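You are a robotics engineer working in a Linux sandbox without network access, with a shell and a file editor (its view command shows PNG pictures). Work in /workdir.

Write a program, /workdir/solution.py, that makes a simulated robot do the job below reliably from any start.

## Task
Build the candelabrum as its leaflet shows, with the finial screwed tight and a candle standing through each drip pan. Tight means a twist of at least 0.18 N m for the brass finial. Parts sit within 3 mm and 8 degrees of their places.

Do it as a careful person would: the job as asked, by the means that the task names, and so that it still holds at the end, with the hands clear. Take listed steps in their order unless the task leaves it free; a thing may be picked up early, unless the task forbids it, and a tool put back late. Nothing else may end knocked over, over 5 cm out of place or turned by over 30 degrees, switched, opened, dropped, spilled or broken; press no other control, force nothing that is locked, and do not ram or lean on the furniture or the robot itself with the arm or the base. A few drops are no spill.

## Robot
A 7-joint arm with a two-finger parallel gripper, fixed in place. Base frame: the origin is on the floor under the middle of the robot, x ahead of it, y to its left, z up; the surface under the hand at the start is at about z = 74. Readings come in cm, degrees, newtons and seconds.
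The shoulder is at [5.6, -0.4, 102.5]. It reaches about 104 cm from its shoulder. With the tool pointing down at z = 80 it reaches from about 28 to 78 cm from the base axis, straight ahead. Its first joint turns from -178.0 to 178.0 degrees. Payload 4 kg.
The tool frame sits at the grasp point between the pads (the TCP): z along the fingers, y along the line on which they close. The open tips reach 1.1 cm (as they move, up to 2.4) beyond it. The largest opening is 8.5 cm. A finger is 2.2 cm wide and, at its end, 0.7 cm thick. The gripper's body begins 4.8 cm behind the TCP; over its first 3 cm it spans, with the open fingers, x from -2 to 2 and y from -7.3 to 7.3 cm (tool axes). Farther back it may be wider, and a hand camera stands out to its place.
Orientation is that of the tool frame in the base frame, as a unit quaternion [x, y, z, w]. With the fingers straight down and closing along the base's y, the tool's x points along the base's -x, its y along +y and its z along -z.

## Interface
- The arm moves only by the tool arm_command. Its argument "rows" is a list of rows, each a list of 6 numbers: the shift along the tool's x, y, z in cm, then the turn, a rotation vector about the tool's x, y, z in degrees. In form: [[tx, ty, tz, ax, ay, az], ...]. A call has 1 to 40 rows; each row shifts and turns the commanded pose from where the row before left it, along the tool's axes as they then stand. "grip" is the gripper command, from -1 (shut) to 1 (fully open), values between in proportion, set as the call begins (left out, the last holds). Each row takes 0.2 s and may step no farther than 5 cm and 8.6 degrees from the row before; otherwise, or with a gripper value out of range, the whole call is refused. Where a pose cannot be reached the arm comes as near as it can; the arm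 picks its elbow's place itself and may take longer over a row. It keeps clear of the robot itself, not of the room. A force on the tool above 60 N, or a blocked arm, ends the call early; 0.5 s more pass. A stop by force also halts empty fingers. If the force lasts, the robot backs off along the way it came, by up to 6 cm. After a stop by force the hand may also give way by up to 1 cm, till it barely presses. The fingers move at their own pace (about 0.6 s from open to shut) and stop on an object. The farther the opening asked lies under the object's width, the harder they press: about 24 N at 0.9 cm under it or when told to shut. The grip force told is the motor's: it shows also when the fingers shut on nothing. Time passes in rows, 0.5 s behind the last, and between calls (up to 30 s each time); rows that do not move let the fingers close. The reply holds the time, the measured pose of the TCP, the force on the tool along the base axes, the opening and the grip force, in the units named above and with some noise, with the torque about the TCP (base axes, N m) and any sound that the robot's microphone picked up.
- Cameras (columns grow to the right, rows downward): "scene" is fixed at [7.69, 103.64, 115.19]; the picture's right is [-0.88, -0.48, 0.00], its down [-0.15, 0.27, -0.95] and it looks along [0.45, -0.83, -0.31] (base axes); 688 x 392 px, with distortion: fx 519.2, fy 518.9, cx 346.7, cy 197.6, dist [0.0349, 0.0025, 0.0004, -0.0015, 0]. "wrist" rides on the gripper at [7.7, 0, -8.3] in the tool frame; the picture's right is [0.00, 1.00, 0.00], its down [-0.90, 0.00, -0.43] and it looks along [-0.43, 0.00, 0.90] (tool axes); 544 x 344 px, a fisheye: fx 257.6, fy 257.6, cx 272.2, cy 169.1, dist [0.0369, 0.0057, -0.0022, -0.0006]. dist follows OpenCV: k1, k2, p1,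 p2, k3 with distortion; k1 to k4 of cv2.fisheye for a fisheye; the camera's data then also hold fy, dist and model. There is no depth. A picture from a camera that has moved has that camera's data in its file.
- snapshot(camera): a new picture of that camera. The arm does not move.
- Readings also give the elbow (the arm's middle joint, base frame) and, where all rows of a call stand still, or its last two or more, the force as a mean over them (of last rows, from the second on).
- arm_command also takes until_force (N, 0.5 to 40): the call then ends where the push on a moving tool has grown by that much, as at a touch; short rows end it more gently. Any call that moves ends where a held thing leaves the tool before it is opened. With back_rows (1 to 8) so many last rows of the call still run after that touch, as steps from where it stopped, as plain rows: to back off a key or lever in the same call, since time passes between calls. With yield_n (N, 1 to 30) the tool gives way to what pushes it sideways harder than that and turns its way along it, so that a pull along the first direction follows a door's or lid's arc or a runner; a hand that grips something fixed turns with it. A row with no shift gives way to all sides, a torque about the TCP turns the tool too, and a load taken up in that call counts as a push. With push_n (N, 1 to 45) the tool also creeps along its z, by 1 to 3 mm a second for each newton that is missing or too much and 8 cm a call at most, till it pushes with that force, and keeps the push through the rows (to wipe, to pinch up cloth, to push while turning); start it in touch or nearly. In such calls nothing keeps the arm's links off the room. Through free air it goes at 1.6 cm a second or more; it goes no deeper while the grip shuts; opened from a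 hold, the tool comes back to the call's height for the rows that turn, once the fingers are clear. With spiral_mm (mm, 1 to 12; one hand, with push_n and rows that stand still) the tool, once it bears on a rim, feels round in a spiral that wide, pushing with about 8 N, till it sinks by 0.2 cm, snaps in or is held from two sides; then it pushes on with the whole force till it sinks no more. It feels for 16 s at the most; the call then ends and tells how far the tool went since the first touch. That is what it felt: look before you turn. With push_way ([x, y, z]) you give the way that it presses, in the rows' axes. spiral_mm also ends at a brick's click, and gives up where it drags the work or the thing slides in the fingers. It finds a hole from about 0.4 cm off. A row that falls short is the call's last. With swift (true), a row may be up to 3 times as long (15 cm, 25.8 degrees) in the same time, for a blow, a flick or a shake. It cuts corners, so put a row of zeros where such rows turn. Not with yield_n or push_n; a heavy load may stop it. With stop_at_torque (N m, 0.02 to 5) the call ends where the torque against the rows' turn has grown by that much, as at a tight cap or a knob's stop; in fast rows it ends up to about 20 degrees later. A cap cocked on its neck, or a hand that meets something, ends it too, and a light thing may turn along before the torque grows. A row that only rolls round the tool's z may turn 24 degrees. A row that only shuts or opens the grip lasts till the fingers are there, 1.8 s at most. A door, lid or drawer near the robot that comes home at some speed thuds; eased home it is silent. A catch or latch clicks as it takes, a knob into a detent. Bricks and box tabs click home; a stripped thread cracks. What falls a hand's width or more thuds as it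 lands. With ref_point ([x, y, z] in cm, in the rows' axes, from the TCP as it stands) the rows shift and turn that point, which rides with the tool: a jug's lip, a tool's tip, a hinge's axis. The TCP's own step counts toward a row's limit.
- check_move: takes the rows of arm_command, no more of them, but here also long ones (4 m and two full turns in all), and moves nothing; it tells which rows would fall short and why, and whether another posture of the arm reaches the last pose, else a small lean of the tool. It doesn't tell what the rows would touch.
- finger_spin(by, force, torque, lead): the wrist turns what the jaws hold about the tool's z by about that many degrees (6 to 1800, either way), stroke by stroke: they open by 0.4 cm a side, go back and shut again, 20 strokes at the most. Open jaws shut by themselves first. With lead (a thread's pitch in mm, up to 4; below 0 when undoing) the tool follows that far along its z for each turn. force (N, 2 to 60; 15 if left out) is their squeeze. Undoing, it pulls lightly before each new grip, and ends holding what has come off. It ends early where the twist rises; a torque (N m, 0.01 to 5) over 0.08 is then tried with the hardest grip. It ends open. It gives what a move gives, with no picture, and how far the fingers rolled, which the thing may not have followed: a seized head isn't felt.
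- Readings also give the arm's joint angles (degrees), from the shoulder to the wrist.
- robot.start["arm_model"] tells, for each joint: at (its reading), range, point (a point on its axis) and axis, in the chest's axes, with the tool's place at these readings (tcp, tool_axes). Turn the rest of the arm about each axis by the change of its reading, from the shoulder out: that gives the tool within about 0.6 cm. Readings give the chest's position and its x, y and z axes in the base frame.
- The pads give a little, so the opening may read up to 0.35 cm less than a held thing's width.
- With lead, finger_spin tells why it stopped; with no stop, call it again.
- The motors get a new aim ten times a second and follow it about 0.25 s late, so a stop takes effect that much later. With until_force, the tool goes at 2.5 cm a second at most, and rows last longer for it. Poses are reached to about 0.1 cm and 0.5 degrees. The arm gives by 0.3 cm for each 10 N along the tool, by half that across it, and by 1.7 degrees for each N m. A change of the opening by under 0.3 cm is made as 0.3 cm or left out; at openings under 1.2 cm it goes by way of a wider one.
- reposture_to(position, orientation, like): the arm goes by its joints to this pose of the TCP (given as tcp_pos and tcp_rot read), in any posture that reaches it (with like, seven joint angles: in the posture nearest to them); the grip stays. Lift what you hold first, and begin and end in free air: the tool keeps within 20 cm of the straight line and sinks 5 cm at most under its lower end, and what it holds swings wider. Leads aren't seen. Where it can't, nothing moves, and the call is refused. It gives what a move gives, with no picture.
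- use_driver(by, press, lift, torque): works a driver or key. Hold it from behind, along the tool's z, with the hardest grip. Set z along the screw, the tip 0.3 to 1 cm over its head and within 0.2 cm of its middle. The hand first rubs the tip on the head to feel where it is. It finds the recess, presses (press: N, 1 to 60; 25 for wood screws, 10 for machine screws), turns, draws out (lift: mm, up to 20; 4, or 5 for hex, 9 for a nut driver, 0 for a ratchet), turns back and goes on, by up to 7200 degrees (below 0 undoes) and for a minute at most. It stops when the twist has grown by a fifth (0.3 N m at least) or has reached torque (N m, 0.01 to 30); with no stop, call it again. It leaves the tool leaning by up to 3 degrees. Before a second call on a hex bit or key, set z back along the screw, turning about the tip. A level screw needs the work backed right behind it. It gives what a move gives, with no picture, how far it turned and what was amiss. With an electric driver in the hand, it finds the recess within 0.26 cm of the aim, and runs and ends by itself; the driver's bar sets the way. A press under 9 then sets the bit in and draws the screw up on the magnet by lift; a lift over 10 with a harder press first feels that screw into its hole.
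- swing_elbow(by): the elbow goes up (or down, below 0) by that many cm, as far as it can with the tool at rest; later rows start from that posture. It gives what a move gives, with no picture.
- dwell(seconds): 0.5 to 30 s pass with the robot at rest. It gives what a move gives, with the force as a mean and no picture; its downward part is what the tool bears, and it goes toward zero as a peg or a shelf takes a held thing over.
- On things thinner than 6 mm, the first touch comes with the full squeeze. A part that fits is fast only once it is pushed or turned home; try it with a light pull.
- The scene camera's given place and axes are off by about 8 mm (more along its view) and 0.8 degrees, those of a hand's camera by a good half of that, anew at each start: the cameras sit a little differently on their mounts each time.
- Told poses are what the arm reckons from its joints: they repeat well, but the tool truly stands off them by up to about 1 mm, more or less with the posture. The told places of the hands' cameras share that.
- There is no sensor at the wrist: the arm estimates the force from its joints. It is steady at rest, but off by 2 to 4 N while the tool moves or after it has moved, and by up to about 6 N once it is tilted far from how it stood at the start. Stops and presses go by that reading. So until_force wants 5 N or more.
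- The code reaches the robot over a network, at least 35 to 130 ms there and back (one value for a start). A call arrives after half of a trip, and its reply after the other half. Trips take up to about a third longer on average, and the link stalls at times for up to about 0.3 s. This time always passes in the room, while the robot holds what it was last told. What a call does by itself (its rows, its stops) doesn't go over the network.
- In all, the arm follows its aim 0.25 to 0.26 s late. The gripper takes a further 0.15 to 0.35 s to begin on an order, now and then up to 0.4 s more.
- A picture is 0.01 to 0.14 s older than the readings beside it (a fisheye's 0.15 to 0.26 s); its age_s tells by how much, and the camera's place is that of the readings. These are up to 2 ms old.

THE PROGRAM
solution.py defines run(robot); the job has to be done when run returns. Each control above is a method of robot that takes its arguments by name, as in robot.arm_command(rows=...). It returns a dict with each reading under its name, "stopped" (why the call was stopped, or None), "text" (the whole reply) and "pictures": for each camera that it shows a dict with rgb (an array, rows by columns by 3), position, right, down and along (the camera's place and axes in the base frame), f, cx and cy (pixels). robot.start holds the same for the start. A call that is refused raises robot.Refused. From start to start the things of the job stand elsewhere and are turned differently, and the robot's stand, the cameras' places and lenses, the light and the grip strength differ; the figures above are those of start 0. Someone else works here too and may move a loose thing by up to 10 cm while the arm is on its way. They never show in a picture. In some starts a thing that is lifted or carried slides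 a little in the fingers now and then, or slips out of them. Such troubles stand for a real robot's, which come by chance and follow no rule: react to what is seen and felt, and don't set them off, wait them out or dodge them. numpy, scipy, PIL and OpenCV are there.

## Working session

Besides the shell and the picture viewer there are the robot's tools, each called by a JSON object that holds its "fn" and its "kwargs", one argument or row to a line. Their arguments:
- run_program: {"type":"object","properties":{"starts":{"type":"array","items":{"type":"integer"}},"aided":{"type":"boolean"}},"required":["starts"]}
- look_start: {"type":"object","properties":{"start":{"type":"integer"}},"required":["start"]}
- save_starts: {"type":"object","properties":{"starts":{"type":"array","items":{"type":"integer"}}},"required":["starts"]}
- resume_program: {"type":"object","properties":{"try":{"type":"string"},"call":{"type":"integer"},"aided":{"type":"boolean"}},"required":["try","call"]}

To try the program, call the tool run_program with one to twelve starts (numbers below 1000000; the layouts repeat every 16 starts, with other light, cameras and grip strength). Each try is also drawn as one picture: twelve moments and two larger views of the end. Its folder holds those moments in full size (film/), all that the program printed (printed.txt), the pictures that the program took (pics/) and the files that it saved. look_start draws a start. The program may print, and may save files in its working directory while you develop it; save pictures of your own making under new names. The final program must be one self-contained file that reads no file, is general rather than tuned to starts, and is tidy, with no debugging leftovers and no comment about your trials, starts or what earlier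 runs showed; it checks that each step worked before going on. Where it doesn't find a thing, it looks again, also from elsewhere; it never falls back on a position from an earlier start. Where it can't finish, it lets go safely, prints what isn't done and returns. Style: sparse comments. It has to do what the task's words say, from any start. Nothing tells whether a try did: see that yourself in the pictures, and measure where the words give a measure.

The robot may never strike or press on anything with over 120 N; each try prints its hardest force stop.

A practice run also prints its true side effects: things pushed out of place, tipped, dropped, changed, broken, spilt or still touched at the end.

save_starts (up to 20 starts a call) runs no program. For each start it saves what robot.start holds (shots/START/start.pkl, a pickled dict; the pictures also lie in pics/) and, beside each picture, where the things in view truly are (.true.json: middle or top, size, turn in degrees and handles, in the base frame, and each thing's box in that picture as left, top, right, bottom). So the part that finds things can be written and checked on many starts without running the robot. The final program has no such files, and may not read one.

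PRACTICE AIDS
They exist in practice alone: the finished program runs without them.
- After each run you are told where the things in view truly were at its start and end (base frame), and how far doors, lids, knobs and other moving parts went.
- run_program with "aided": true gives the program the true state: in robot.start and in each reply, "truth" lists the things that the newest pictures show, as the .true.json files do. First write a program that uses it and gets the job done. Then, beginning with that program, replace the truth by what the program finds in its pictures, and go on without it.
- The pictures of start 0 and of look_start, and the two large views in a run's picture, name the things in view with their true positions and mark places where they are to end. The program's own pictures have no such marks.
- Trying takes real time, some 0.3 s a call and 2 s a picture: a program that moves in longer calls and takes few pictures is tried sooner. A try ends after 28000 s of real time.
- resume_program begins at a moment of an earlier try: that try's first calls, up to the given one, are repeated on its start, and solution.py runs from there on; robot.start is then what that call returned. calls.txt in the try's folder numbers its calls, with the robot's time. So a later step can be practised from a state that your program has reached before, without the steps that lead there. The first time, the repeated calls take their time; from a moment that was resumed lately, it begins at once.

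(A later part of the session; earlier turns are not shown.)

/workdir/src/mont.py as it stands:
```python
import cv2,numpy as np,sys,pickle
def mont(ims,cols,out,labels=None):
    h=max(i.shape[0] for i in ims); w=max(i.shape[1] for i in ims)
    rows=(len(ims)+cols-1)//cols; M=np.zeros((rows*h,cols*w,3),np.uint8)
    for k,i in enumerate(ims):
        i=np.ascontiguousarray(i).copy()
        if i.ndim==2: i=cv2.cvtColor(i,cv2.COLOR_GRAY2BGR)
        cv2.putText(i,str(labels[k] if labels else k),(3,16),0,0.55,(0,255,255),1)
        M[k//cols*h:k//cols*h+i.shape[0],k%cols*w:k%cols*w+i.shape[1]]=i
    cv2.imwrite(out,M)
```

```bash
cd /workdir; cat src/p4_arm.py /tmp/models_param.py; cat src/e4.py; python -c "
import pickle;print(pickle.load(open('/tmp/P3.pkl','rb')))"
```

```text
# ---------------------------------------------------------------- the arm

class Kinematics:
    def __init__(self, start):
        model = start['arm_model']
        chest = pose(start['chest position'], np.array(start['chest axes']).T)
        self.limits = np.array(model['range'], float)
        self.points = apply(chest, model['point'])
        self.axes = unit(np.array(model['axis']) @ chest[:3, :3].T)
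        self.tool = chest @ pose(model['tcp'], Rotation.from_matrix(np.array(model['tool_axes']).T).as_matrix())
        points, axes, tool = self.forward(-np.array([model['at']]))
        self.points, self.axes, self.tool = points[0], axes[0], tool[0]
        self.shoulder = np.array([*self.points[0, :2], self.points[1, 2]])
        self.upper, self.fore = np.diff(self.points[[1, 3, 5], 2])
        self.hand = self.tool[2, 3] - self.points[5, 2]

    def forward(self, joints):
        """Joint places, joint axes and tool poses for rows of joint angles."""
        chain = np.tile(np.eye(4), (len(joints), 1, 1))
        points, axes = [], []
        for point, axis, angles in zip(self.points, self.axes, np.transpose(joints)):
            points.append(chain[:, :3, :3] @ point + chain[:, :3, 3])
            axes.append(chain[:, :3, :3] @ axis)
            link = np.tile(np.eye(4), (len(joints), 1, 1))
            link[:, :3, :3] = Rotation.from_rotvec(np.outer(angles, axis), degrees=True).as_matrix()
            link[:, :3, 3] = point - link[:, :3, :3] @ point
            chain = chain @ link
        return np.stack(points, 1), np.stack(axes, 1), chain @ self.tool

    def refine(self, joints, target, rounds=8):
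        """The joint angles nearest to the given ones that reach the target; unreachable rows are dropped."""
        joints = np.array(joints, float)
        for _ in range(rounds + 1):
            points, axes, tools = self.forward(joints)
            miss = np.c_[target[:3, 3] - tools[:, :3, 3],
                         30 * Rotation.from_matrix(target[:3, :3] @ tools[:, :3, :3].transpose(0, 2, 1)).as_rotvec()]
            reached = np.linalg.norm(miss, axis=1) < 0.03
            if reached.all():
                break
            jacobian = np.concatenate([np.cross(axes, tools[:, None, :3, 3] - points), 30 * axes], axis=2)
            gram = jacobian.transpose(0, 2, 1) @ jacobian + 0.3 * np.eye(6)
            joints += np.clip(np.degrees(jacobian @ np.linalg.solve(gram, miss[..., None]))[..., 0], -15, 15)
        return joints[reached]

    def stretch(self, target):
        return np.linalg.norm(target[:3, 3] - self.hand * target[:3, 2] - self.shoulder) / (self.upper + self.fore)

    def margin(self, joints):
        return np.minimum(joints - self.limits[:, 0], self.limits[:, 1] - joints)

    def postures(self, target):
        """Postures with the elbow up that reach the target, and how awkward each is."""
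        line = target[:3, 3] - self.hand * target[:3, 2] - self.shoulder
        span = np.linalg.norm(line)
        if not 0.42 < span / (self.upper + self.fore) < 0.992:
            return np.zeros((0, 7)), np.zeros(0)
        swivel = np.array([0.0, -15, 15, -30, 30, -48, 48, -66, 66])
        frame = axes_from(line, UP)
        ahead = (span ** 2 + self.upper ** 2 - self.fore ** 2) / (2 * span)
        elbow = np.array([heading(a) * np.sqrt(self.upper ** 2 - ahead ** 2) + ahead * UP for a in swivel]) @ frame.T
        signs = np.sign(self.axes.sum(1))
        upper, fore = unit(elbow), unit(line - elbow)
        first = np.c_[np.arctan2(upper[:, 1], upper[:, 0]), np.arccos(upper[:, 2])]
        bent = Rotation.from_euler('ZY', first).inv().apply(fore)
        inner = np.c_[first, np.arctan2(bent[:, 1], bent[:, 0]), np.arccos(np.clip(bent[:, 2], -1, 1))]
        links = Rotation.from_euler('ZY', inner[:, :2]) * Rotation.from_euler('ZY', inner[:, 2:])
        rest = links.inv().as_matrix() @ target[:3, :3] @ self.tool[:3, :3].T
        wrist = np.c_[np.arctan2(rest[:, 1, 2], rest[:, 0, 2]), np.arccos(np.clip(rest[:, 2, 2], -1, 1)),
                      np.arctan2(rest[:, 2, 1], -rest[:, 2, 0])]
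        joints = np.degrees(np.r_[np.c_[inner, wrist], np.c_[inner, wrist * [1, -1, 1] + [np.pi, 0, np.pi]]]) * signs
        joints = (joints + 180) % 360 - 180
        margin = self.margin(joints)
        cost = (np.tile(swivel, 2) / 45) ** 2 + (np.clip(1 - margin / 25, 0, 1) ** 2).sum(1) * 2
        cost += np.clip(1 - np.abs(joints[:, 5]) / 15, 0, 1) + np.abs(joints[:, 4]) / 300
        order = [k for k in np.argsort(cost) if margin[k].min() > 4]
        return joints[order], cost[order]
import sys; sys.path.insert(0,'/workdir/src')
from p1_geometry import *
from scipy.interpolate import CubicSpline
def smooth(path,n=22):
    path=np.array(path,float); s=CubicSpline(np.linspace(0,1,len(path)),path); q=s(np.linspace(0,1,n)); return np.c_[q[:,0],np.zeros(n),q[:,1]]
P=dict(
 arm=dict(peg=.4,plen=2.25,ch=.25,cr=.25,head=.55,hh=1.3,cx=8.3,cup=1.45,rim=3.85,sh=1.05,cz=.5,cb=.7,bore=1.15,tube=.4,z0=.7,z1=.93,z2=.6,z3=-.2,z4=-1.05,z5=-1.45,z6=-1.42,z7=-1.0,x8=7.95,x9=8.2),
 finial=dict(r0=.85,z1=.42,r1=.85,r2=.68,z2=.65,r3=1.15,z3=1.1,r4=1.37,z4=1.7,r5=1.37,z5=2.5,r6=1.05,z6=3.3,r7=.45,z7=4.05,h=4.4,hole=.3),
 stem=dict(r0=1.7,r1=1.7,z1=.1,r2=1.15,z2=1.1,r3=2.47,z3=3.5,z4=5.1,r5=1.55,z5=6.1,r6=1.45,hole=.65),
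 crown=dict(r0=1.15,z1=1.9,r2=2.57,z2=2.15,z3=3.0,r4=1.0,hole=.65),
 hub=dict(r=2.9,off=2.0,h=.46,hc=.46),
 pan=dict(r0=1.8,z1=.7,r2=2.8,z2=1.3,r3=2.62,z3=1.5,hole=1.2,z4=1.0,r5=1.58,z5=.7),
 base=dict(top=2.6,r0=4.1,z1=2.85,r2=2.6,z2=3.2,r3=1.9,z3=4.0,rod=.4,z4=17.1,z5=17.7,rt=.22,st=.27,z6=19.25,r7=.18),
 candle=dict(r0=.9,z0=.15,r=1.05,z1=9.6,r2=.75,z2=10.3,r3=.15,z3=10.6),
 rack=dict(x0=-3.0,x1=18.,y=12.2,t=.8,bx0=-1.9,bx1=1.9,by=11.3,bz=4.,ax0=14.,ax1=17.,ay=11.3,az=4.,hx=15.5,hh=.46),
)
def make(name,p):
    g=type('o',(),p)
    if name=='arm':
        path=[(.4,g.z0),(1.3,g.z1),(2.3,g.z2),(3.3,g.z3),(4.3,g.z4),(5.3,g.z5),(6.3,g.z6),(7.25,g.z7),(g.x8,-.2),(g.x9,.7)]
        return Shape([lathe([(g.cr,-g.plen),(g.peg,-g.plen+g.ch),(g.peg,0.01)],4),block((-g.head,-g.head,0),(g.head,g.head,g.hh)),pipe(smooth(path),g.tube),
            lathe([(g.cb,g.cz),(g.cup,g.sh),(g.cup,g.rim),(g.bore,g.rim),(g.bore,1.4)],at=shift(g.cx))],crease=60)
    if name=='finial': return Shape([lathe([(g.r0,0),(g.r1,g.z1),(g.r2,g.z2),(g.r3,g.z3),(g.r4,g.z4),(g.r5,g.z5),(g.r6,g.z6),(g.r7,g.z7),(.03,g.h)],24)],[(circle(0,0,0,g.hole,12),-UP)],crease=80)
    if name=='stem': return Shape([lathe([(g.r0,0),(g.r1,g.z1),(g.r2,g.z2),(g.r3,g.z3),(g.r3,g.z4),(g.r5,g.z5),(g.r6,6.6)])],[(circle(0,0,6.6,g.hole),UP),(circle(0,0,0,g.hole),-UP)],crease=30)
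    if name=='crown': return Shape([lathe([(g.r0,0),(g.r0,g.z1),(g.r2,g.z2),(g.r2,g.z3),(g.r4,4)])],[(circle(0,0,4,g.hole),UP),(circle(0,0,0,g.hole),-UP)],crease=30)
    if name=='hub': return Shape([lathe([(g.r,0),(g.r,3.2)],48)],[(square(x*g.off,y*g.off,3.2,g.h),UP) for x,y in((1,0),(0,1),(-1,0),(0,-1))]+[(square(0,0,3.2,g.hc),UP),(square(0,0,0,g.hc),-UP)])
    if name=='pan': return Shape([lathe([(g.r0,0),(g.r0,g.z1),(g.r2,g.z2),(g.r2,2.1),(g.r3,2.1),(g.r3,g.z3),(g.hole,g.z4),(g.hole,g.z5),(g.r5,g.z5),(g.r5,0)],closed=True)],crease=95)
    if name=='base': return Shape([block((-6.25,-6.25,0),(6.25,6.25,g.top)),lathe([(g.r0,g.top),(g.r0,g.z1),(g.r2,g.z2),(g.r3,g.z3)],40),lathe([(g.rod,g.z3),(g.rod,g.z4),(g.rt,g.z5)],4),lathe([(g.st,g.z5),(g.st,g.z6),(g.r7,19.4)],12)],crease=60)
    if name=='candle': return Shape([lathe([(g.r0,0),(g.r,g.z0),(g.r,g.z1),(g.r2,g.z2),(g.r3,g.z3)],24)],crease=80)
    if name=='rack': return Shape([block((g.x0,-g.y,0),(g.x1,g.y,g.t)),block((g.bx0,-g.by,g.t),(g.bx1,g.by,g.bz)),block((g.ax0,-g.ay,g.t),(g.ax1,g.ay,g.az))],[(square(g.hx,y,g.az,g.hh),UP) for y in(-9,-3,3,9)])
MAT=dict(arm='brass',finial='brass',hub='brass',stem='blue',crown='blue',pan='glass',base='marble',candle='wax',rack='teak')
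class Thing:
    def __init__(s,name,T,leeway=(1,1,1e-3,1e-3,1e-3,10)):
        s.name=name; s.shape=make(name,P[name]); s.pose=T; s.leeway=np.array(leeway,float); s.leeway_axes=np.eye(3); s.material=MAT[name]
    @property
    def pivot(s): return apply(s.pose,s.shape.middle)
import functools
def tip_reach(w): return 1.1+np.sqrt(5.71**2-(w/2-.49)**2)-4.3
@functools.lru_cache(None)
def finger_screen(w):
    t=tip_reach(w); h=w/2; pcs=[block((-2.2,-4,-8),(2.2,4,-4.7))]
    for s in (turn(),turn(z=180)):
        pcs+=[block((-1.15,h,t-3.9),(1.15,h+1.45,t+.03),s),block((-2.05,h-.1,t-6),(2.05,h+3.2,t-3.7),s),block((-2.05,h-2.2 if w>5 else 0.3,-7),(2.05,max(h+3.2,7),t-5.3),s)]
    return Shape(pcs)
exec(open('/workdir/src/p3_vision.py').read())
from mont import mont
import pickle
def overlay(view,things,scale=3,crop=None):
    im=cv2.resize(view.rgb[:,:,::-1],None,fx=scale,fy=scale,interpolation=cv2.INTER_CUBIC); im=np.uint8(255*(im/255.)**.8)
    allp=[]
    for t in things:
        e=Edges(t,view,[o for o in things if o is not t],2); r=e.residuals(); allp.append(e.pixels)
        for p,w,x in zip(e.pixels,e.weight,r):
            cv2.circle(im,tuple(np.int32(((p+.5)*scale-.5)*16)),20,(0,255,0) if abs(x)<.8 and w>0 else (0,0,255),-1,cv2.LINE_AA,4)
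    if crop:
        p=allp[0]
        if len(p)==0: return np.zeros((crop,crop,3),np.uint8)
        c=(p.min(0)+p.max(0))/2*scale; r=int((p.max(0)-p.min(0)).max()*scale/2)+12
        im=cv2.resize(cv2.getRectSubPix(im,(2*r,2*r),tuple(map(float,c))),(crop,crop),interpolation=cv2.INTER_AREA)
    return im
def fit_shape(name,things,views,others,keys,rounds=5,reach=(5,3,2,2,2,2,2),cal=None):
    for it in range(rounds):
        fit(things,views,others,reaches=(reach[it],),calibrate=cal)
        base=make(name,P[name]); rows=[];res=[];ws=[]
        shapes=[make(name,{**P[name],k:P[name][k]+1e-3}) for k in keys]
        for ti,t in enumerate(things):
            for e in t.matches:
                a,b=base.ends[:,0],base.ends[:,1]; d=b-a
                tt=np.clip(((e.local[:,None]-a)*d).sum(2)/((d*d).sum(1)+1e-12),0,1); dist=np.linalg.norm(a+tt[...,None]*d-e.local[:,None],axis=2); ed=dist.argmin(1); tt=tt[np.arange(len(ed)),ed][:,None]
                own,_=e.slopes(); g=own[:,:3]@t.pose[:3,:3]
                J=np.zeros((len(ed),len(keys)+6*len(things)))
                for j,s in enumerate(shapes): J[:,j]=((s.ends[ed,0]*(1-tt)+s.ends[ed,1]*tt-e.local)*g).sum(1)/1e-3
                J[:,len(keys)+6*ti:len(keys)+6*ti+6]=own
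                r=e.residuals(); rows.append(J);res.append(r);ws.append(e.weight*tukey(r,.3+.7*reach[it]))
        J=np.vstack(rows);r=np.concatenate(res);w=np.concatenate(ws)
        pr=np.r_[np.full(len(keys),1/.07**2),np.concatenate([1/t.leeway**2 for t in things])]
        x=np.linalg.solve(J.T@(J*w[:,None])+np.diag(pr),J.T@(w*r))
        for j,k in enumerate(keys): P[name][k]+=x[j]
        for t in things: t.shape=make(name,P[name])
    ag=fit(things,views,others,reaches=(2,),calibrate=cal)
    print(name,np.round(ag,2),{k:round(float(v),2) for k,v in P[name].items()})
np.set_printoptions(precision=3,suppress=True,linewidth=150)
import pickle,time
np.set_printoptions(precision=2,suppress=True,linewidth=150)
def run(robot):
    K=Kinematics(robot.start); log=[('start','wrist',robot.start,robot.start)]; st={'r':robot.start}; t0=time.time()
    tr=robot.start['truth']; base=np.array([t['centre'] for t in tr if t['name']=='marble base'][0]); b=bearing(base-K.shoulder)
    def go(T):
        q0=np.array(st['r']['joint angles']); q,c=K.postures(T)
        if not len(q): print('no ik',T[:3,3]); return False
        q=K.refine(q[[np.argmin(c+np.abs(q-q0).max(1)/90)]],T)
        if not len(q): print('no refine'); return False
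        q=q[0]
        try: r=robot.reposture_to(position=T[:3,3].tolist(),orientation=Rotation.from_matrix(T[:3,:3]).as_quat().tolist(),like=q.tolist())
        except robot.Refused as e: print('REFUSED',e,q0,q); return False
        print('dt %.1f'%(r['time']-st['r']['time']),'dq %.0f'%np.abs(q-q0).max(),'dp %.0f'%np.linalg.norm(T[:3,3]-st['r']['tcp_pos']),'qerr',np.abs(q-r['joint angles']).max().round(1),'perr',T[:3,3]-r['tcp_pos'],end=' ')
        r=robot.dwell(seconds=0.5); print(T[:3,3]-r['tcp_pos'],r['stopped'],'%.0f'%(time.time()-t0))
        st['r']=r; return True
    def snap(tag): log.append((tag,'wrist',robot.snapshot(camera='wrist'),st['r']))
    def at(bear,r,z,pitch,roll=0):
        h=heading(bear); return pose(K.shoulder*[1,1,0]+h*r+UP*z,axes_from(h*np.sin(np.radians(pitch))-UP*np.cos(np.radians(pitch)),h))@turn(z=roll)
    for d in (-50,-25,0,25,50):
        if go(at(b+d,42,106,15)): snap('survey')
    for d in (45,22,0,-22,-45):
        if go(at(b+d,70,107,38)): snap('survey')
    for roll,pitch,back in ((80,10,8),(150,25,18),(-80,10,8),(0,60,14)):
        if go(at(b,np.linalg.norm((base-K.shoulder)[:2])-back,104,pitch,roll)): snap('cal')
    log.append(('scene','scene',robot.snapshot(camera='scene'),st['r']))
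    pickle.dump(log,open('log.pkl','wb'))
({'arm': {'peg': 0.4, 'plen': 2.25, 'ch': 0.25, 'cr': 0.25, 'head': 0.55, 'hh': 1.3, 'cx': 8.3, 'cup': 1.45, 'rim': 3.85, 'sh': 1.05, 'cz': 0.5, 'cb': 0.7, 'bore': 1.15, 'tube': 0.4, 'z0': 0.7, 'z1': 0.93, 'z2': 0.6, 'z3': -0.2, 'z4': -1.05, 'z5': -1.45, 'z6': -1.42, 'z7': -1.0, 'x8': 7.95, 'x9': 8.2}, 'finial': {'r0': 0.85, 'z1': 0.42, 'r1': 0.85, 'r2': 0.68, 'z2': 0.65, 'r3': 1.15, 'z3': 1.1, 'r4': 1.37, 'z4': 1.7, 'r5': 1.37, 'z5': 2.5, 'r6': 1.05, 'z6': 3.3, 'r7': 0.45, 'z7': 4.05, 'h': 4.4, 'hole': 0.3}, 'stem': {'r0': np.float64(1.7900427761313433), 'r1': np.float64(1.703388947058528), 'z1': np.float64(0.09493970234724947), 'r2': np.float64(1.2215448845997225), 'z2': np.float64(1.1289386054845838), 'r3': np.float64(2.445944532634528), 'z3': np.float64(3.375420097251982), 'z4': np.float64(4.940231339753178), 'r5': np.float64(1.5560174237280513), 'z5': np.float64(6.1285564010292894), 'r6': np.float64(1.3715241472546502), 'hole': np.float64(0.5984739963426563)}, 'crown': {'r0': np.float64(1.1512243225681813), 'z1': np.float64(1.9000242188954901), 'r2': np.float64(2.4903779934025283), 'z2': np.float64(2.0408965837377253), 'z3': np.float64(3.041324554625518), 'r4': np.float64(0.9944734612120075), 'hole': np.float64(0.559585109436011)}, 'hub': {'r': np.float64(2.8778091390486313), 'off': np.float64(1.9451445891162757), 'h': np.float64(0.401253070693475), 'hc': np.float64(0.40605004572236447)}, 'pan': {'r0': np.float64(1.7643378441311817), 'z1': np.float64(0.8176645891576815), 'r2': np.float64(2.7409778709077197), 'z2': np.float64(1.2030836044566524), 'r3': np.float64(2.725300251966011), 'z3': np.float64(1.1944331941033612), 'hole': np.float64(1.137050042555631), 'z4': np.float64(1.066633302760228), 'r5': np.float64(1.732920438313112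), 'z5': np.float64(1.0691202212575273)}, 'base': {'top': np.float64(2.765003369782298), 'r0': np.float64(4.16585918256513), 'z1': np.float64(3.1327955665659815), 'r2': np.float64(2.6261947921632016), 'z2': np.float64(3.2275322729167137), 'r3': np.float64(1.7868778162545145), 'z3': np.float64(4.295237909433708), 'rod': np.float64(0.40759022080568885), 'z4': np.float64(17.21660337008171), 'z5': np.float64(17.832973983389614), 'rt': np.float64(0.23522992994792152), 'st': np.float64(0.29606727796090154), 'z6': np.float64(19.286268401361767), 'r7': np.float64(0.1913864885043097)}, 'candle': {'r0': np.float64(0.8595786462236715), 'z0': np.float64(0.11080835617641104), 'r': np.float64(1.0387725383377537), 'z1': np.float64(9.729464695272963), 'r2': np.float64(0.7764689472395743), 'z2': np.float64(10.47407105317262), 'r3': np.float64(0.1153778900583769), 'z3': np.float64(10.57141552711368)}, 'rack': {'x0': np.float64(-2.6373185761753275), 'x1': np.float64(18.519358188074673), 'y': np.float64(11.487156027168474), 't': np.float64(0.7340090339901897), 'bx0': np.float64(-1.9954652704831481), 'bx1': np.float64(1.860325454710758), 'by': np.float64(10.986072836177893), 'bz': np.float64(3.274463372918518), 'ax0': np.float64(15.248733722572597), 'ax1': np.float64(17.65441209519616), 'ay': np.float64(11.00323663553737), 'az': np.float64(3.911952209392005), 'hx': np.float64(16.453348330131494), 'hh': np.float64(0.4288650283781481)}}, None)
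```

View /workdir/start0/pics/000_scene.png

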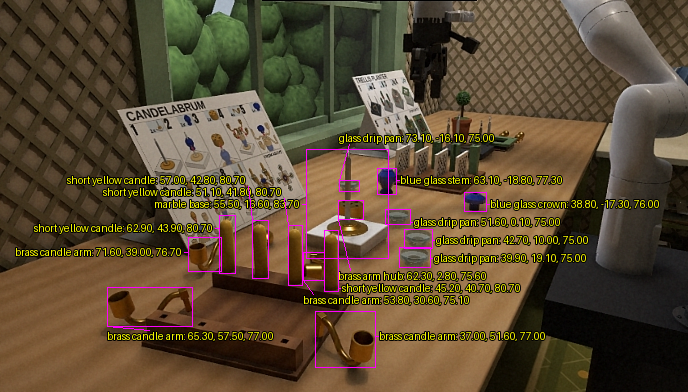

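```bash
cd /workdir; cat src/mont.py; cp /tmp/models_param.py src/models_param.py; cp /tmp/P3.pkl src/P3.pkl; python - <<'E'
import pickle,sys,cv2,numpy as np
sys.path.insert(0,'src')
from mont import mont
L=pickle.load(open('runs/005_start0/log.pkl','rb'))
print([(t,c) for t,c,_,_ in L])
print(L[1][2].keys(), L[1][2]['pictures']['wrist'].keys())
for t in L[0][2]['truth']: print(t)
ims=[r['pictures'][c]['rgb'][:,:,::-1] for t,c,r,_ in L if c=='wrist']
im=np.vstack([np.hstack(ims[i:i+3]) for i in range(0,15,3)])
cv2.imwrite('v/a.png',im)
E
```

```text
import cv2,numpy as np,sys,pickle
def mont(ims,cols,out,labels=None):
    h=max(i.shape[0] for i in ims); w=max(i.shape[1] for i in ims)
    rows=(len(ims)+cols-1)//cols; M=np.zeros((rows*h,cols*w,3),np.uint8)
    for k,i in enumerate(ims):
        i=np.ascontiguousarray(i).copy()
        if i.ndim==2: i=cv2.cvtColor(i,cv2.COLOR_GRAY2BGR)
        cv2.putText(i,str(labels[k] if labels else k),(3,16),0,0.55,(0,255,255),1)
        M[k//cols*h:k//cols*h+i.shape[0],k%cols*w:k%cols*w+i.shape[1]]=i
    cv2.imwrite(out,M)
[('start', 'wrist'), ('survey', 'wrist'), ('survey', 'wrist'), ('survey', 'wrist'), ('survey', 'wrist'), ('survey', 'wrist'), ('survey', 'wrist'), ('survey', 'wrist'), ('survey', 'wrist'), ('survey', 'wrist'), ('survey', 'wrist'), ('cal', 'wrist'), ('cal', 'wrist'), ('scene', 'scene')]
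dict_keys(['stopped', 'text', 'taken', 'truth', 'pictures']) dict_keys(['position', 'right', 'down', 'along', 'f', 'cx', 'cy', 'fy', 'dist', 'model', 'age_s', 'rgb'])
{'name': 'marble base', 'centre': [55.5, 16.6, 83.7], 'size': [12.5, 12.5, 19.4], 'yaw': -90.0, 'tilt': 0, 'foot_top_z': [74.0, 93.4]}
{'name': 'blue glass stem', 'centre': [63.1, -18.8, 77.3], 'size': [5.0, 5.0, 6.6], 'yaw': 125.0, 'tilt': 0, 'foot_top_z': [74.0, 80.6]}
{'name': 'brass arm hub', 'centre': [62.3, 2.8, 75.6], 'size': [5.8, 5.8, 3.2], 'yaw': -15.0, 'tilt': 0, 'foot_top_z': [74.0, 77.2]}
{'name': 'blue glass crown', 'centre': [38.8, -17.3, 76.0], 'size': [5.2, 5.2, 4.0], 'yaw': -26.0, 'tilt': 0, 'foot_top_z': [74.0, 78.0]}
{'name': 'brass candle arm', 'centre': [53.8, 30.6, 75.1], 'size': [10.3, 2.9, 6.1], 'yaw': 133.0, 'tilt': 84, 'foot_top_z': [72.9, 77.3]}
{'name': 'glass drip pan', 'centre': [51.6, 0.1, 75.0], 'size': [5.6, 5.6, 2.1], 'yaw': 146.0, 'tilt': 0, 'foot_top_z': [74.0, 76.1]}
{'name': 'short yellow candle', 'centre': [45.2, 40.7, 80.7], 'size': [2.1, 2.1, 11.0], 'yaw': -80.0, 'tilt': 0, 'foot_top_z': [75.2, 86.2]}
{'name': 'brass candle arm', 'centre': [37.0, 51.6, 77.0], 'size': [10.3, 2.9, 6.1], 'yaw': 159.0, 'tilt': 11, 'foot_top_z': [73.0, 81.0]}
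{'name': 'glass drip pan', 'centre': [39.9, 19.1, 75.0], 'size': [5.6, 5.6, 2.1], 'yaw': 4.0, 'tilt': 0, 'foot_top_z': [74.0, 76.1]}
{'name': 'short yellow candle', 'centre': [51.1, 41.8, 80.7], 'size': [2.1, 2.1, 11.0], 'yaw': -80.0, 'tilt': 0, 'foot_top_z': [75.2, 86.2]}
{'name': 'brass candle arm', 'centre': [65.3, 57.5, 77.0], 'size': [10.3, 2.9, 6.1], 'yaw': 53.0, 'tilt': 11, 'foot_top_z': [73.0, 81.0]}
{'name': 'glass drip pan', 'centre': [42.7, 10.0, 75.0], 'size': [5.6, 5.6, 2.1], 'yaw': 31.0, 'tilt': 0, 'foot_top_z': [74.0, 76.1]}
{'name': 'short yellow candle', 'centre': [57.0, 42.8, 80.7], 'size': [2.1, 2.1, 11.0], 'yaw': -80.0, 'tilt': 0, 'foot_top_z': [75.2, 86.2]}
{'name': 'brass candle arm', 'centre': [71.6, 39.0, 76.7], 'size': [10.3, 2.9, 6.1], 'yaw': 104.0, 'tilt': 4, 'foot_top_z': [73.3, 80.1]}
{'name': 'glass drip pan', 'centre': [73.1, -16.1, 75.0], 'size': [5.6, 5.6, 2.1], 'yaw': 117.0, 'tilt': 0, 'foot_top_z': [74.0, 76.1]}
{'name': 'short yellow candle', 'centre': [62.9, 43.9, 80.7], 'size': [2.1, 2.1, 11.0], 'yaw': -80.0, 'tilt': 0, 'foot_top_z': [75.2, 86.2]}Traceback (most recent call last):
  File "<stdin>", line 9, in <module>
    return _nx.concatenate(arrs, 0, dtype=dtype, casting=casting)
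           ~~~~~~~~~~~~~~~^^^^^^^^^^^^^^^^^^^^^^^^^^^^^^^^^^^^^^^
ValueError: all the input array dimensions except for the concatenation axis must match exactly, but along dimension 1, the array at index 0 has size 1632 and the array at index 4 has size 544
```

```bash
cd /workdir; python - <<'E'
import pickle,sys,cv2,numpy as np
sys.path.insert(0,'src')
from mont import mont
L=pickle.load(open('runs/005_start0/log.pkl','rb'))
ims=[r['pictures'][c]['rgb'][:,:,::-1] for t,c,r,_ in L if c=='wrist']
mont(ims[:12],3,'v/a.png')
import json,glob
for s in range(16):
    tr={}
    for f in glob.glob(f'shots/{s}/pics/*.true.json'):
        d=json.load(open(f)); d=d if isinstance(d,list) else d.get('things',d)
        for t in d: tr[(t['name'],tuple(t['centre']))]=t
    st=pickle.load(open(f'shots/{s}/start.pkl','rb'))
    sh=np.array(st['arm_model']['point'][0][:2])
    print(s,'sh',sh,len(tr))
    for n in ['marble base','blue glass stem','brass arm hub','blue glass crown','brass candle arm','glass drip pan','short yellow candle']:
        print('   ',n[-5:],' '.join('(%.0f,%.0f r%.0f%s)'%(k[1][0],k[1][1],np.hypot(k[1][0]-sh[0],k[1][1]-sh[1]),' t%d z%.1f'%(t['tilt'],k[1][2]) if n=='brass candle arm' else '') for k,t in tr.items() if k[0]==n))
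E
```

```text
0 sh [6. 0.] 16
     base (56,17 r52)
     stem (63,-19 r60)
    m hub (62,3 r56)
    crown (39,-17 r37)
    e arm (54,31 r57 t84 z75.1) (37,52 r60 t11 z77.0) (65,58 r83 t11 z77.0) (72,39 r76 t4 z76.7)
    p pan (52,0 r46) (40,19 r39) (43,10 r38) (73,-16 r69)
    andle (45,41 r57) (51,42 r61) (57,43 r67) (63,44 r72)
1 sh [6. 0.] 16
     base (63,5 r57)
     stem (69,-8 r64)
    m hub (61,-9 r56)
    crown (45,14 r42)
    e arm (57,18 r54 t84 z75.1) (54,41 r63 t2 z77.3) (46,30 r50 t4 z76.7) (86,44 r91 t84 z75.1)
    p pan (31,-28 r38) (64,-27 r64) (49,-26 r50) (63,-18 r60)
    andle (54,31 r57) (60,31 r62) (66,30 r67) (72,30 r72)
2 sh [6. 0.] 16
     base (64,2 r59)
     stem (51,6 r45)
    m hub (38,-14 r35)
    crown (49,-19 r47)
    e arm (27,36 r42 t68 z75.4) (41,31 r47 t4 z77.5) (49,48 r64 t15 z76.7) (74,37 r77 t4 z76.7)
    p pan (63,-15 r59) (41,5 r35) (70,-31 r71) (32,-24 r35)
    andle (36,25 r39) (42,26 r45) (48,28 r50) (54,28 r56)
3 sh [6. 0.] 16
     base (64,23 r62)
     stem (50,23 r50)
    m hub (64,6 r59)
    crown (53,-6 r48)
    e arm (37,60 r68 t11 z77.0) (41,48 r59 t4 z77.5) (79,46 r87 t84 z75.1) (56,46 r68 t4 z77.5)
    p pan (51,13 r46) (55,-16 r52) (67,-19 r64) (42,3 r36)
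    andle (36,44 r53) (42,41 r55) (47,39 r57) (53,37 r59)
4 sh [6. 0.] 16
     base (42,17 r39)
     stem (65,-13 r60)
    m hub (54,-29 r56)
    crown (62,13 r58)
    e arm (37,50 r59 t18 z76.6) (58,18 r55 t84 z75.1) (32,37 r45 t85 z75.4) (53,41 r63 t4 z77.5)
    p pan (28,-3 r22) (57,2 r51) (50,-9 r45) (64,-28 r64)
    andle (39,30 r45) (45,31 r50) (51,33 r56) (57,34 r61)
5 sh [6. 0.] 16
     base (65,-24 r64)
     stem (35,-36 r46)
    m hub (28,-62 r66)
    crown (50,-51 r67)
    e arm (44,12 r39 t84 z75.1) (53,-15 r50 t84 z75.1) (40,-6 r34 t84 z75.1) (69,-1 r63 t4 z77.5)
    p pan (70,-61 r89) (54,-61 r77) (58,-39 r65) (68,-37 r73)
    andle (50,-5 r44) (56,-6 r50) (62,-7 r56) (68,-8 r62)
6 sh [6. 0.] 16
     base (15,-50 r51)
     stem (-1,-37 r38)
    m hub (15,-38 r39)
    crown (3,-46 r46)
    e arm (25,-41 r45 t84 z75.1) (31,-58 r63 t84 z75.1) (54,-41 r63 t4 z77.5) (53,-58 r75 t2 z77.3)
    p pan (1,-55 r55) (-14,-33 r39) (-15,-49 r53) (-16,-65 r69)
    andle (43,-37 r53) (44,-43 r57) (44,-49 r62) (44,-55 r67)
7 sh [6. 0.] 16
     base (49,42 r60)
     stem (57,28 r58)
    m hub (60,10 r55)
    crown (63,38 r68)
    e arm (5,59 r59 t4 z76.7) (15,66 r66 t2 z78.5) (39,52 r62 t84 z75.1) (28,41 r47 t84 z75.1)
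    p pan (85,27 r83) (69,32 r71) (84,49 r92) (58,52 r73)
    andle (22,54 r57) (26,60 r63) (29,65 r69) (32,70 r74)
8 sh [6. 0.] 16
     base (66,15 r62)
     stem (53,2 r47)
    m hub (45,4 r39)
    crown (81,4 r75)
    e arm (42,38 r52 t84 z75.1) (54,40 r62 t4 z77.5) (51,28 r53 t73 z75.2) (63,40 r69 t4 z77.5)
    p pan (58,-21 r56) (49,-16 r46) (60,-9 r54) (74,-17 r70)
    andle (53,30 r56) (59,30 r61) (65,31 r67) (71,31 r72)
9 sh [6. 0.] 16
     base (68,24 r66)
     stem (53,27 r54)
    m hub (54,7 r49)
    crown (71,-16 r67)
    e arm (34,55 r62 t84 z75.1) (61,50 r74 t84 z75.9) (81,58 r94 t4 z76.7) (69,42 r75 t84 z75.1)
    p pan (40,22 r41) (35,5 r30) (82,4 r76) (60,-14 r56)
    andle (42,43 r56) (48,42 r59) (54,41 r63) (60,40 r67)
10 sh [6. 0.] 16
     base (60,-12 r55)
     stem (41,3 r35)
    m hub (67,8 r61)
    crown (64,-28 r65)
    e arm (57,13 r53 t4 z76.7) (54,31 r58 t84 z75.9) (41,33 r48 t4 z76.7) (71,33 r73 t4 z77.5)
    p pan (42,-5 r36) (40,-20 r39) (76,-34 r78) (55,-41 r64)
    andle (52,23 r52) (58,23 r57) (64,22 r62) (70,22 r68)
11 sh [6. 0.] 16
     base (69,-14 r64)
     stem (39,-9 r35)
    m hub (56,-26 r57)
    crown (65,-43 r73)
    e arm (56,-1 r50 t4 z76.7) (69,14 r64 t4 z77.5) (40,12 r36 t84 z75.1) (79,18 r75 t11 z77.0)
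    p pan (44,-19 r42) (81,-47 r89) (42,-48 r60) (53,-41 r62)
    andle (56,8 r51) (62,7 r57) (68,6 r63) (74,6 r69)
12 sh [6. 0.] 16
     base (64,-28 r65)
     stem (60,-54 r77)
    m hub (50,-35 r56)
    crown (37,-54 r63)
    e arm (48,5 r42 t11 z77.0) (45,-20 r44 t4 z76.7) (63,6 r57 t2 z78.5) (76,10 r71 t84 z75.1)
    p pan (34,-63 r69) (46,-61 r73) (81,-61 r97) (56,-64 r81)
    andle (51,-6 r46) (57,-6 r52) (63,-6 r57) (69,-6 r63)
13 sh [6. 0.] 16
     base (44,6 r38)
     stem (58,14 r54)
    m hub (71,16 r67)
    crown (75,-22 r72)
    e arm (70,30 r71 t84 z75.1) (56,48 r70 t85 z75.9) (46,42 r57 t4 z76.7) (78,42 r83 t39 z76.2)
    p pan (44,-18 r42) (46,-8 r41) (57,-23 r56) (67,-3 r61)
    andle (53,41 r63) (59,40 r67) (65,39 r71) (71,38 r76)
14 sh [6. 0.] 16
     base (61,12 r56)
     stem (43,17 r41)
    m hub (59,-14 r54)
    crown (46,5 r40)
    e arm (51,53 r70 t84 z75.5) (63,45 r73 t4 z77.5) (58,28 r60 t4 z76.7) (74,20 r71 t4 z76.7)
    p pan (66,-4 r60) (57,-5 r51) (81,-22 r78) (73,6 r68)
    andle (52,41 r62) (58,39 r65) (64,38 r69) (69,36 r73)
15 sh [6. 0.] 16
     base (55,-14 r51)
     stem (50,-40 r59)
    m hub (35,-35 r46)
    crown (72,-11 r67)
    e arm (44,13 r41 t4 z76.7) (42,41 r54 t4 z76.7) (65,12 r60 t71 z75.3) (79,34 r80 t84 z75.1)
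    p pan (64,-41 r71) (52,-29 r54) (70,-29 r70) (28,-13 r25)
    andle (50,21 r49) (56,20 r54) (62,20 r60) (68,19 r65)
```

View /workdir/v/a.png

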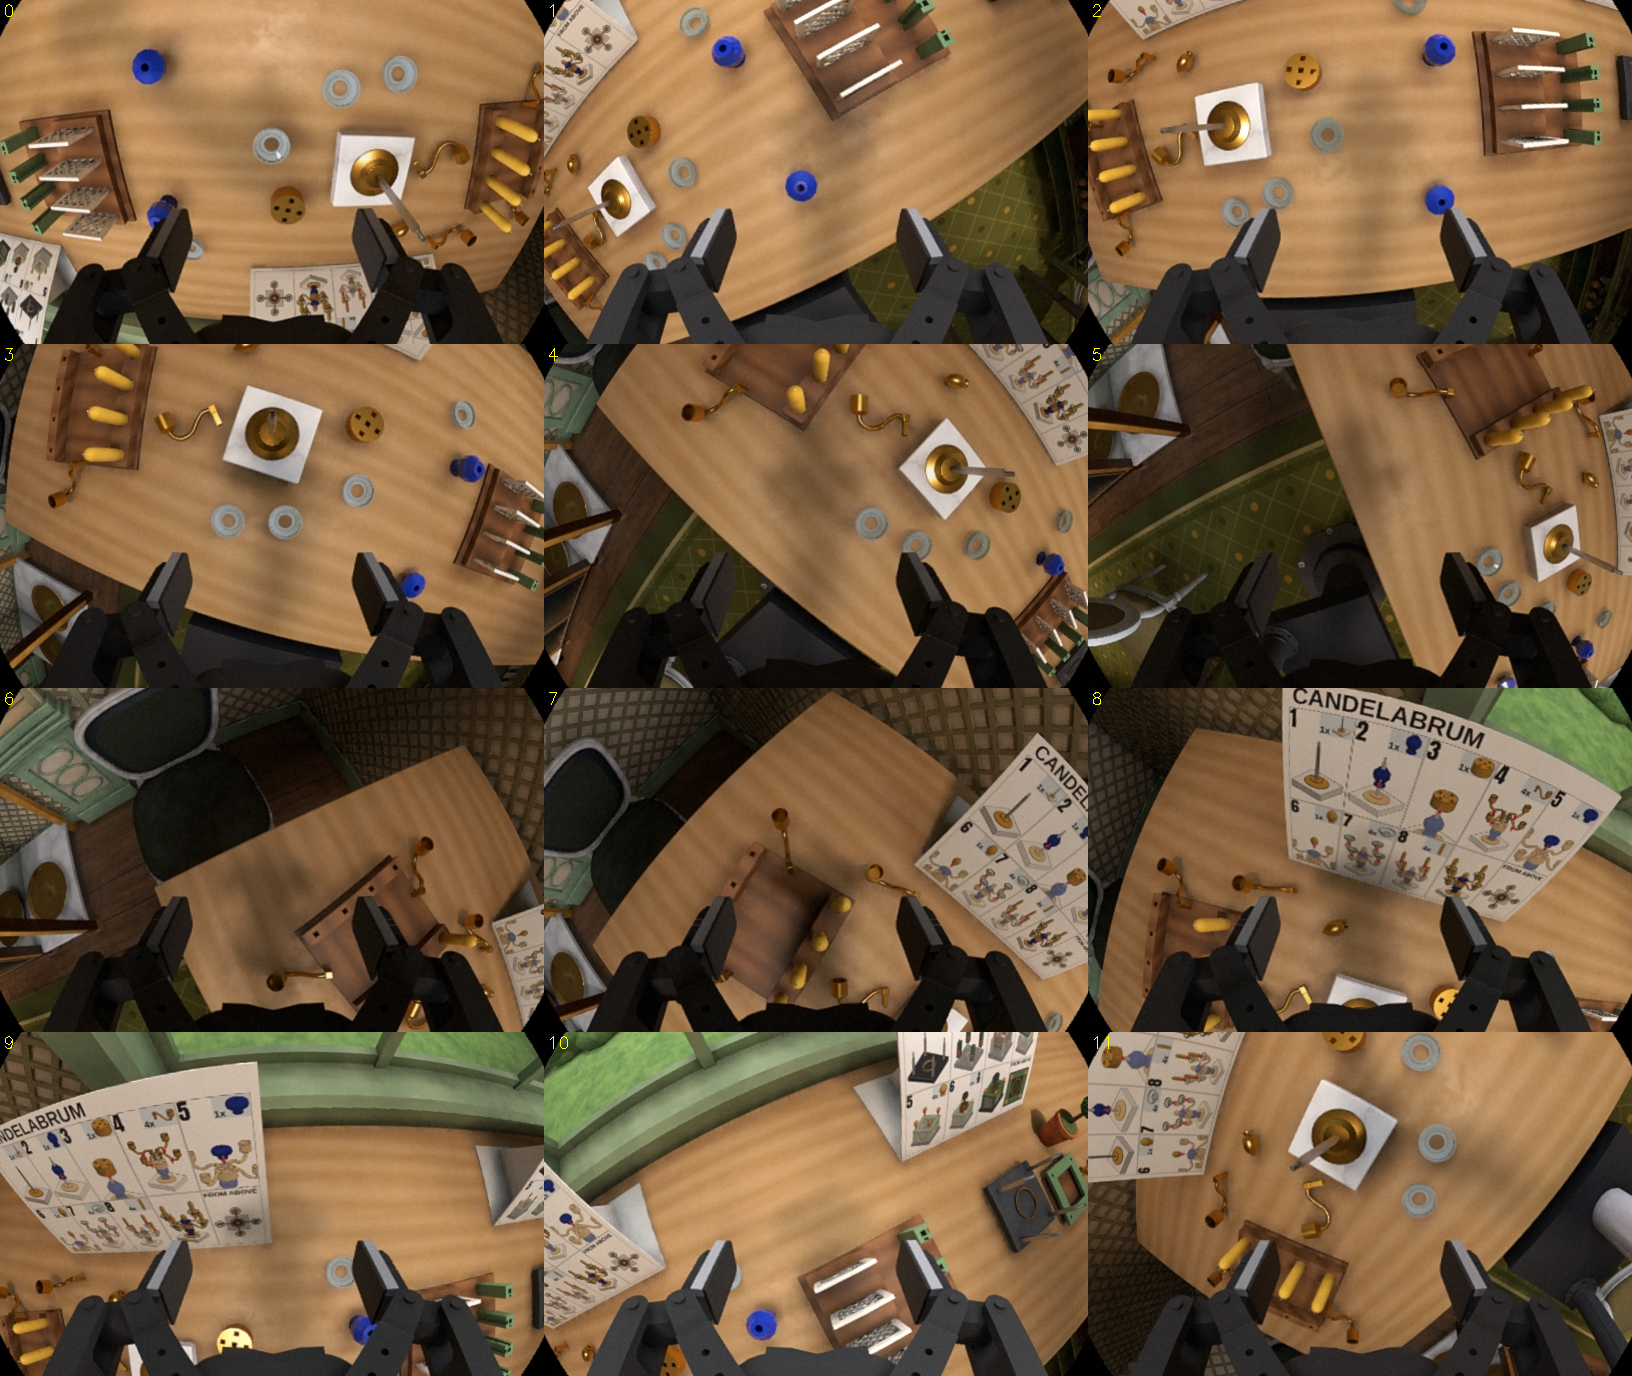

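```bash
cd /workdir; python - <<'E'
import pickle,sys,cv2,numpy as np
sys.path.insert(0,'src')
from mont import mont
ims=[]
for s in range(16):
    st=pickle.load(open(f'shots/{s}/start.pkl','rb'))
    print(s,st['tcp_pos'],st['tcp_rot'],st['joint angles'],np.round(st['pictures']['scene']['position']))
    ims.append(cv2.resize(st['pictures']['scene']['rgb'][:,:,::-1],None,fx=.6,fy=.6,interpolation=cv2.INTER_AREA))
mont(ims,4,'v/a.png')
print(st['arm_model']['range'], st.keys())
E
```

```text
0 [46.02, 0.1, 102.84] [0.001, 1.0, 0.0, 0.001] [-47.9, 48.8, -98.5, 92.3, 48.4, 94.8, 130.4] [  8. 104. 115.]
1 [47.37, 26.66, 105.06] [0.0, 1.0, 0.0, 0.0] [22.2, 26.7, -17.4, 72.2, 7.8, 82.2, 141.1] [  8. -74. 122.]
2 [36.79, 34.39, 104.19] [0.0, 1.0, 0.001, 0.0] [47.1, 21.5, -1.2, 80.5, 0.4, 77.9, 131.6] [ 13. -74. 120.]
3 [18.93, 41.62, 102.7] [0.0, 1.0, 0.0, 0.0] [72.4, 18.5, -0.3, 87.6, 0.1, 73.9, 107.3] [ 29. -68. 107.]
4 [17.97, 42.33, 101.45] [0.001, 1.0, 0.001, 0.001] [72.2, 19.6, -2.7, 88.5, 1.0, 71.9, 104.9] [  6. -71. 111.]
5 [53.47, 5.71, 100.65] [0.001, 1.0, 0.001, 0.0] [-24.5, 34.8, -54.5, 80.6, 28.2, 78.9, 149.5] [-13. -95. 116.]
6 [9.79, -44.93, 106.47] [0.001, 1.0, 0.0, 0.0] [-68.6, 19.9, 24.5, 80.0, -8.2, 81.8, -87.1] [124.   9. 133.]
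7 [40.6, 23.96, 108.55] [0.0, 1.0, 0.0, 0.0] [16.5, 16.8, -25.1, 81.0, 7.1, 83.7, 138.7] [ 44. -44. 114.]
8 [29.01, 32.44, 103.92] [-0.001, 1.0, -0.001, 0.0] [50.2, 13.3, -5.5, 92.6, 1.3, 74.2, 124.2] [ 18. -97. 122.]
9 [45.53, 29.7, 103.77] [0.002, 1.0, 0.0, 0.0] [30.1, 26.7, -11.0, 73.8, 5.0, 79.9, 139.0] [  1. 100. 114.]
10 [47.03, 27.22, 100.3] [0.001, 1.0, 0.001, 0.001] [25.0, 27.7, -13.6, 78.9, 6.5, 74.0, 141.1] [ 13. -81. 112.]
11 [44.98, 4.83, 103.98] [0.0, 1.0, 0.001, -0.001] [-36.5, 22.6, -61.5, 92.1, 20.1, 77.5, 152.5] [ 30.  67. 120.]
12 [45.91, 3.32, 102.37] [-0.001, 1.0, 0.001, 0.002] [130.6, -41.0, 87.7, 96.3, 41.1, 86.6, 133.6] [-14. -97. 127.]
13 [54.15, -4.59, 100.73] [0.0, 1.0, 0.0, 0.0] [21.5, 29.4, 44.1, 81.8, -20.5, 77.0, -156.5] [ 32.  95. 130.]
14 [45.35, 7.54, 104.09] [0.0, 1.0, 0.0, 0.0] [-32.9, 25.1, -64.4, 90.6, 22.9, 78.9, 146.2] [ 19. 102. 113.]
15 [48.38, 24.82, 100.64] [0.0, 1.0, 0.0, 0.0] [17.0, 28.4, -21.6, 78.6, 10.4, 74.9, 141.2] [ 26. -88. 117.]
[[-175.0, 175.0], [-126.0, 126.0], [-175.0, 175.0], [2.0, 145.0], [-175.0, 175.0], [-117.0, 117.0], [-175.0, 175.0]] dict_keys(['stopped', 'text', 'time', 'tcp_pos', 'tcp_rot', 'force', 'wrist_torque', 'opening', 'grasp_force', 'joint angles', 'elbow', 'chest position', 'chest axes', 'pictures', 'arm_model'])
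```

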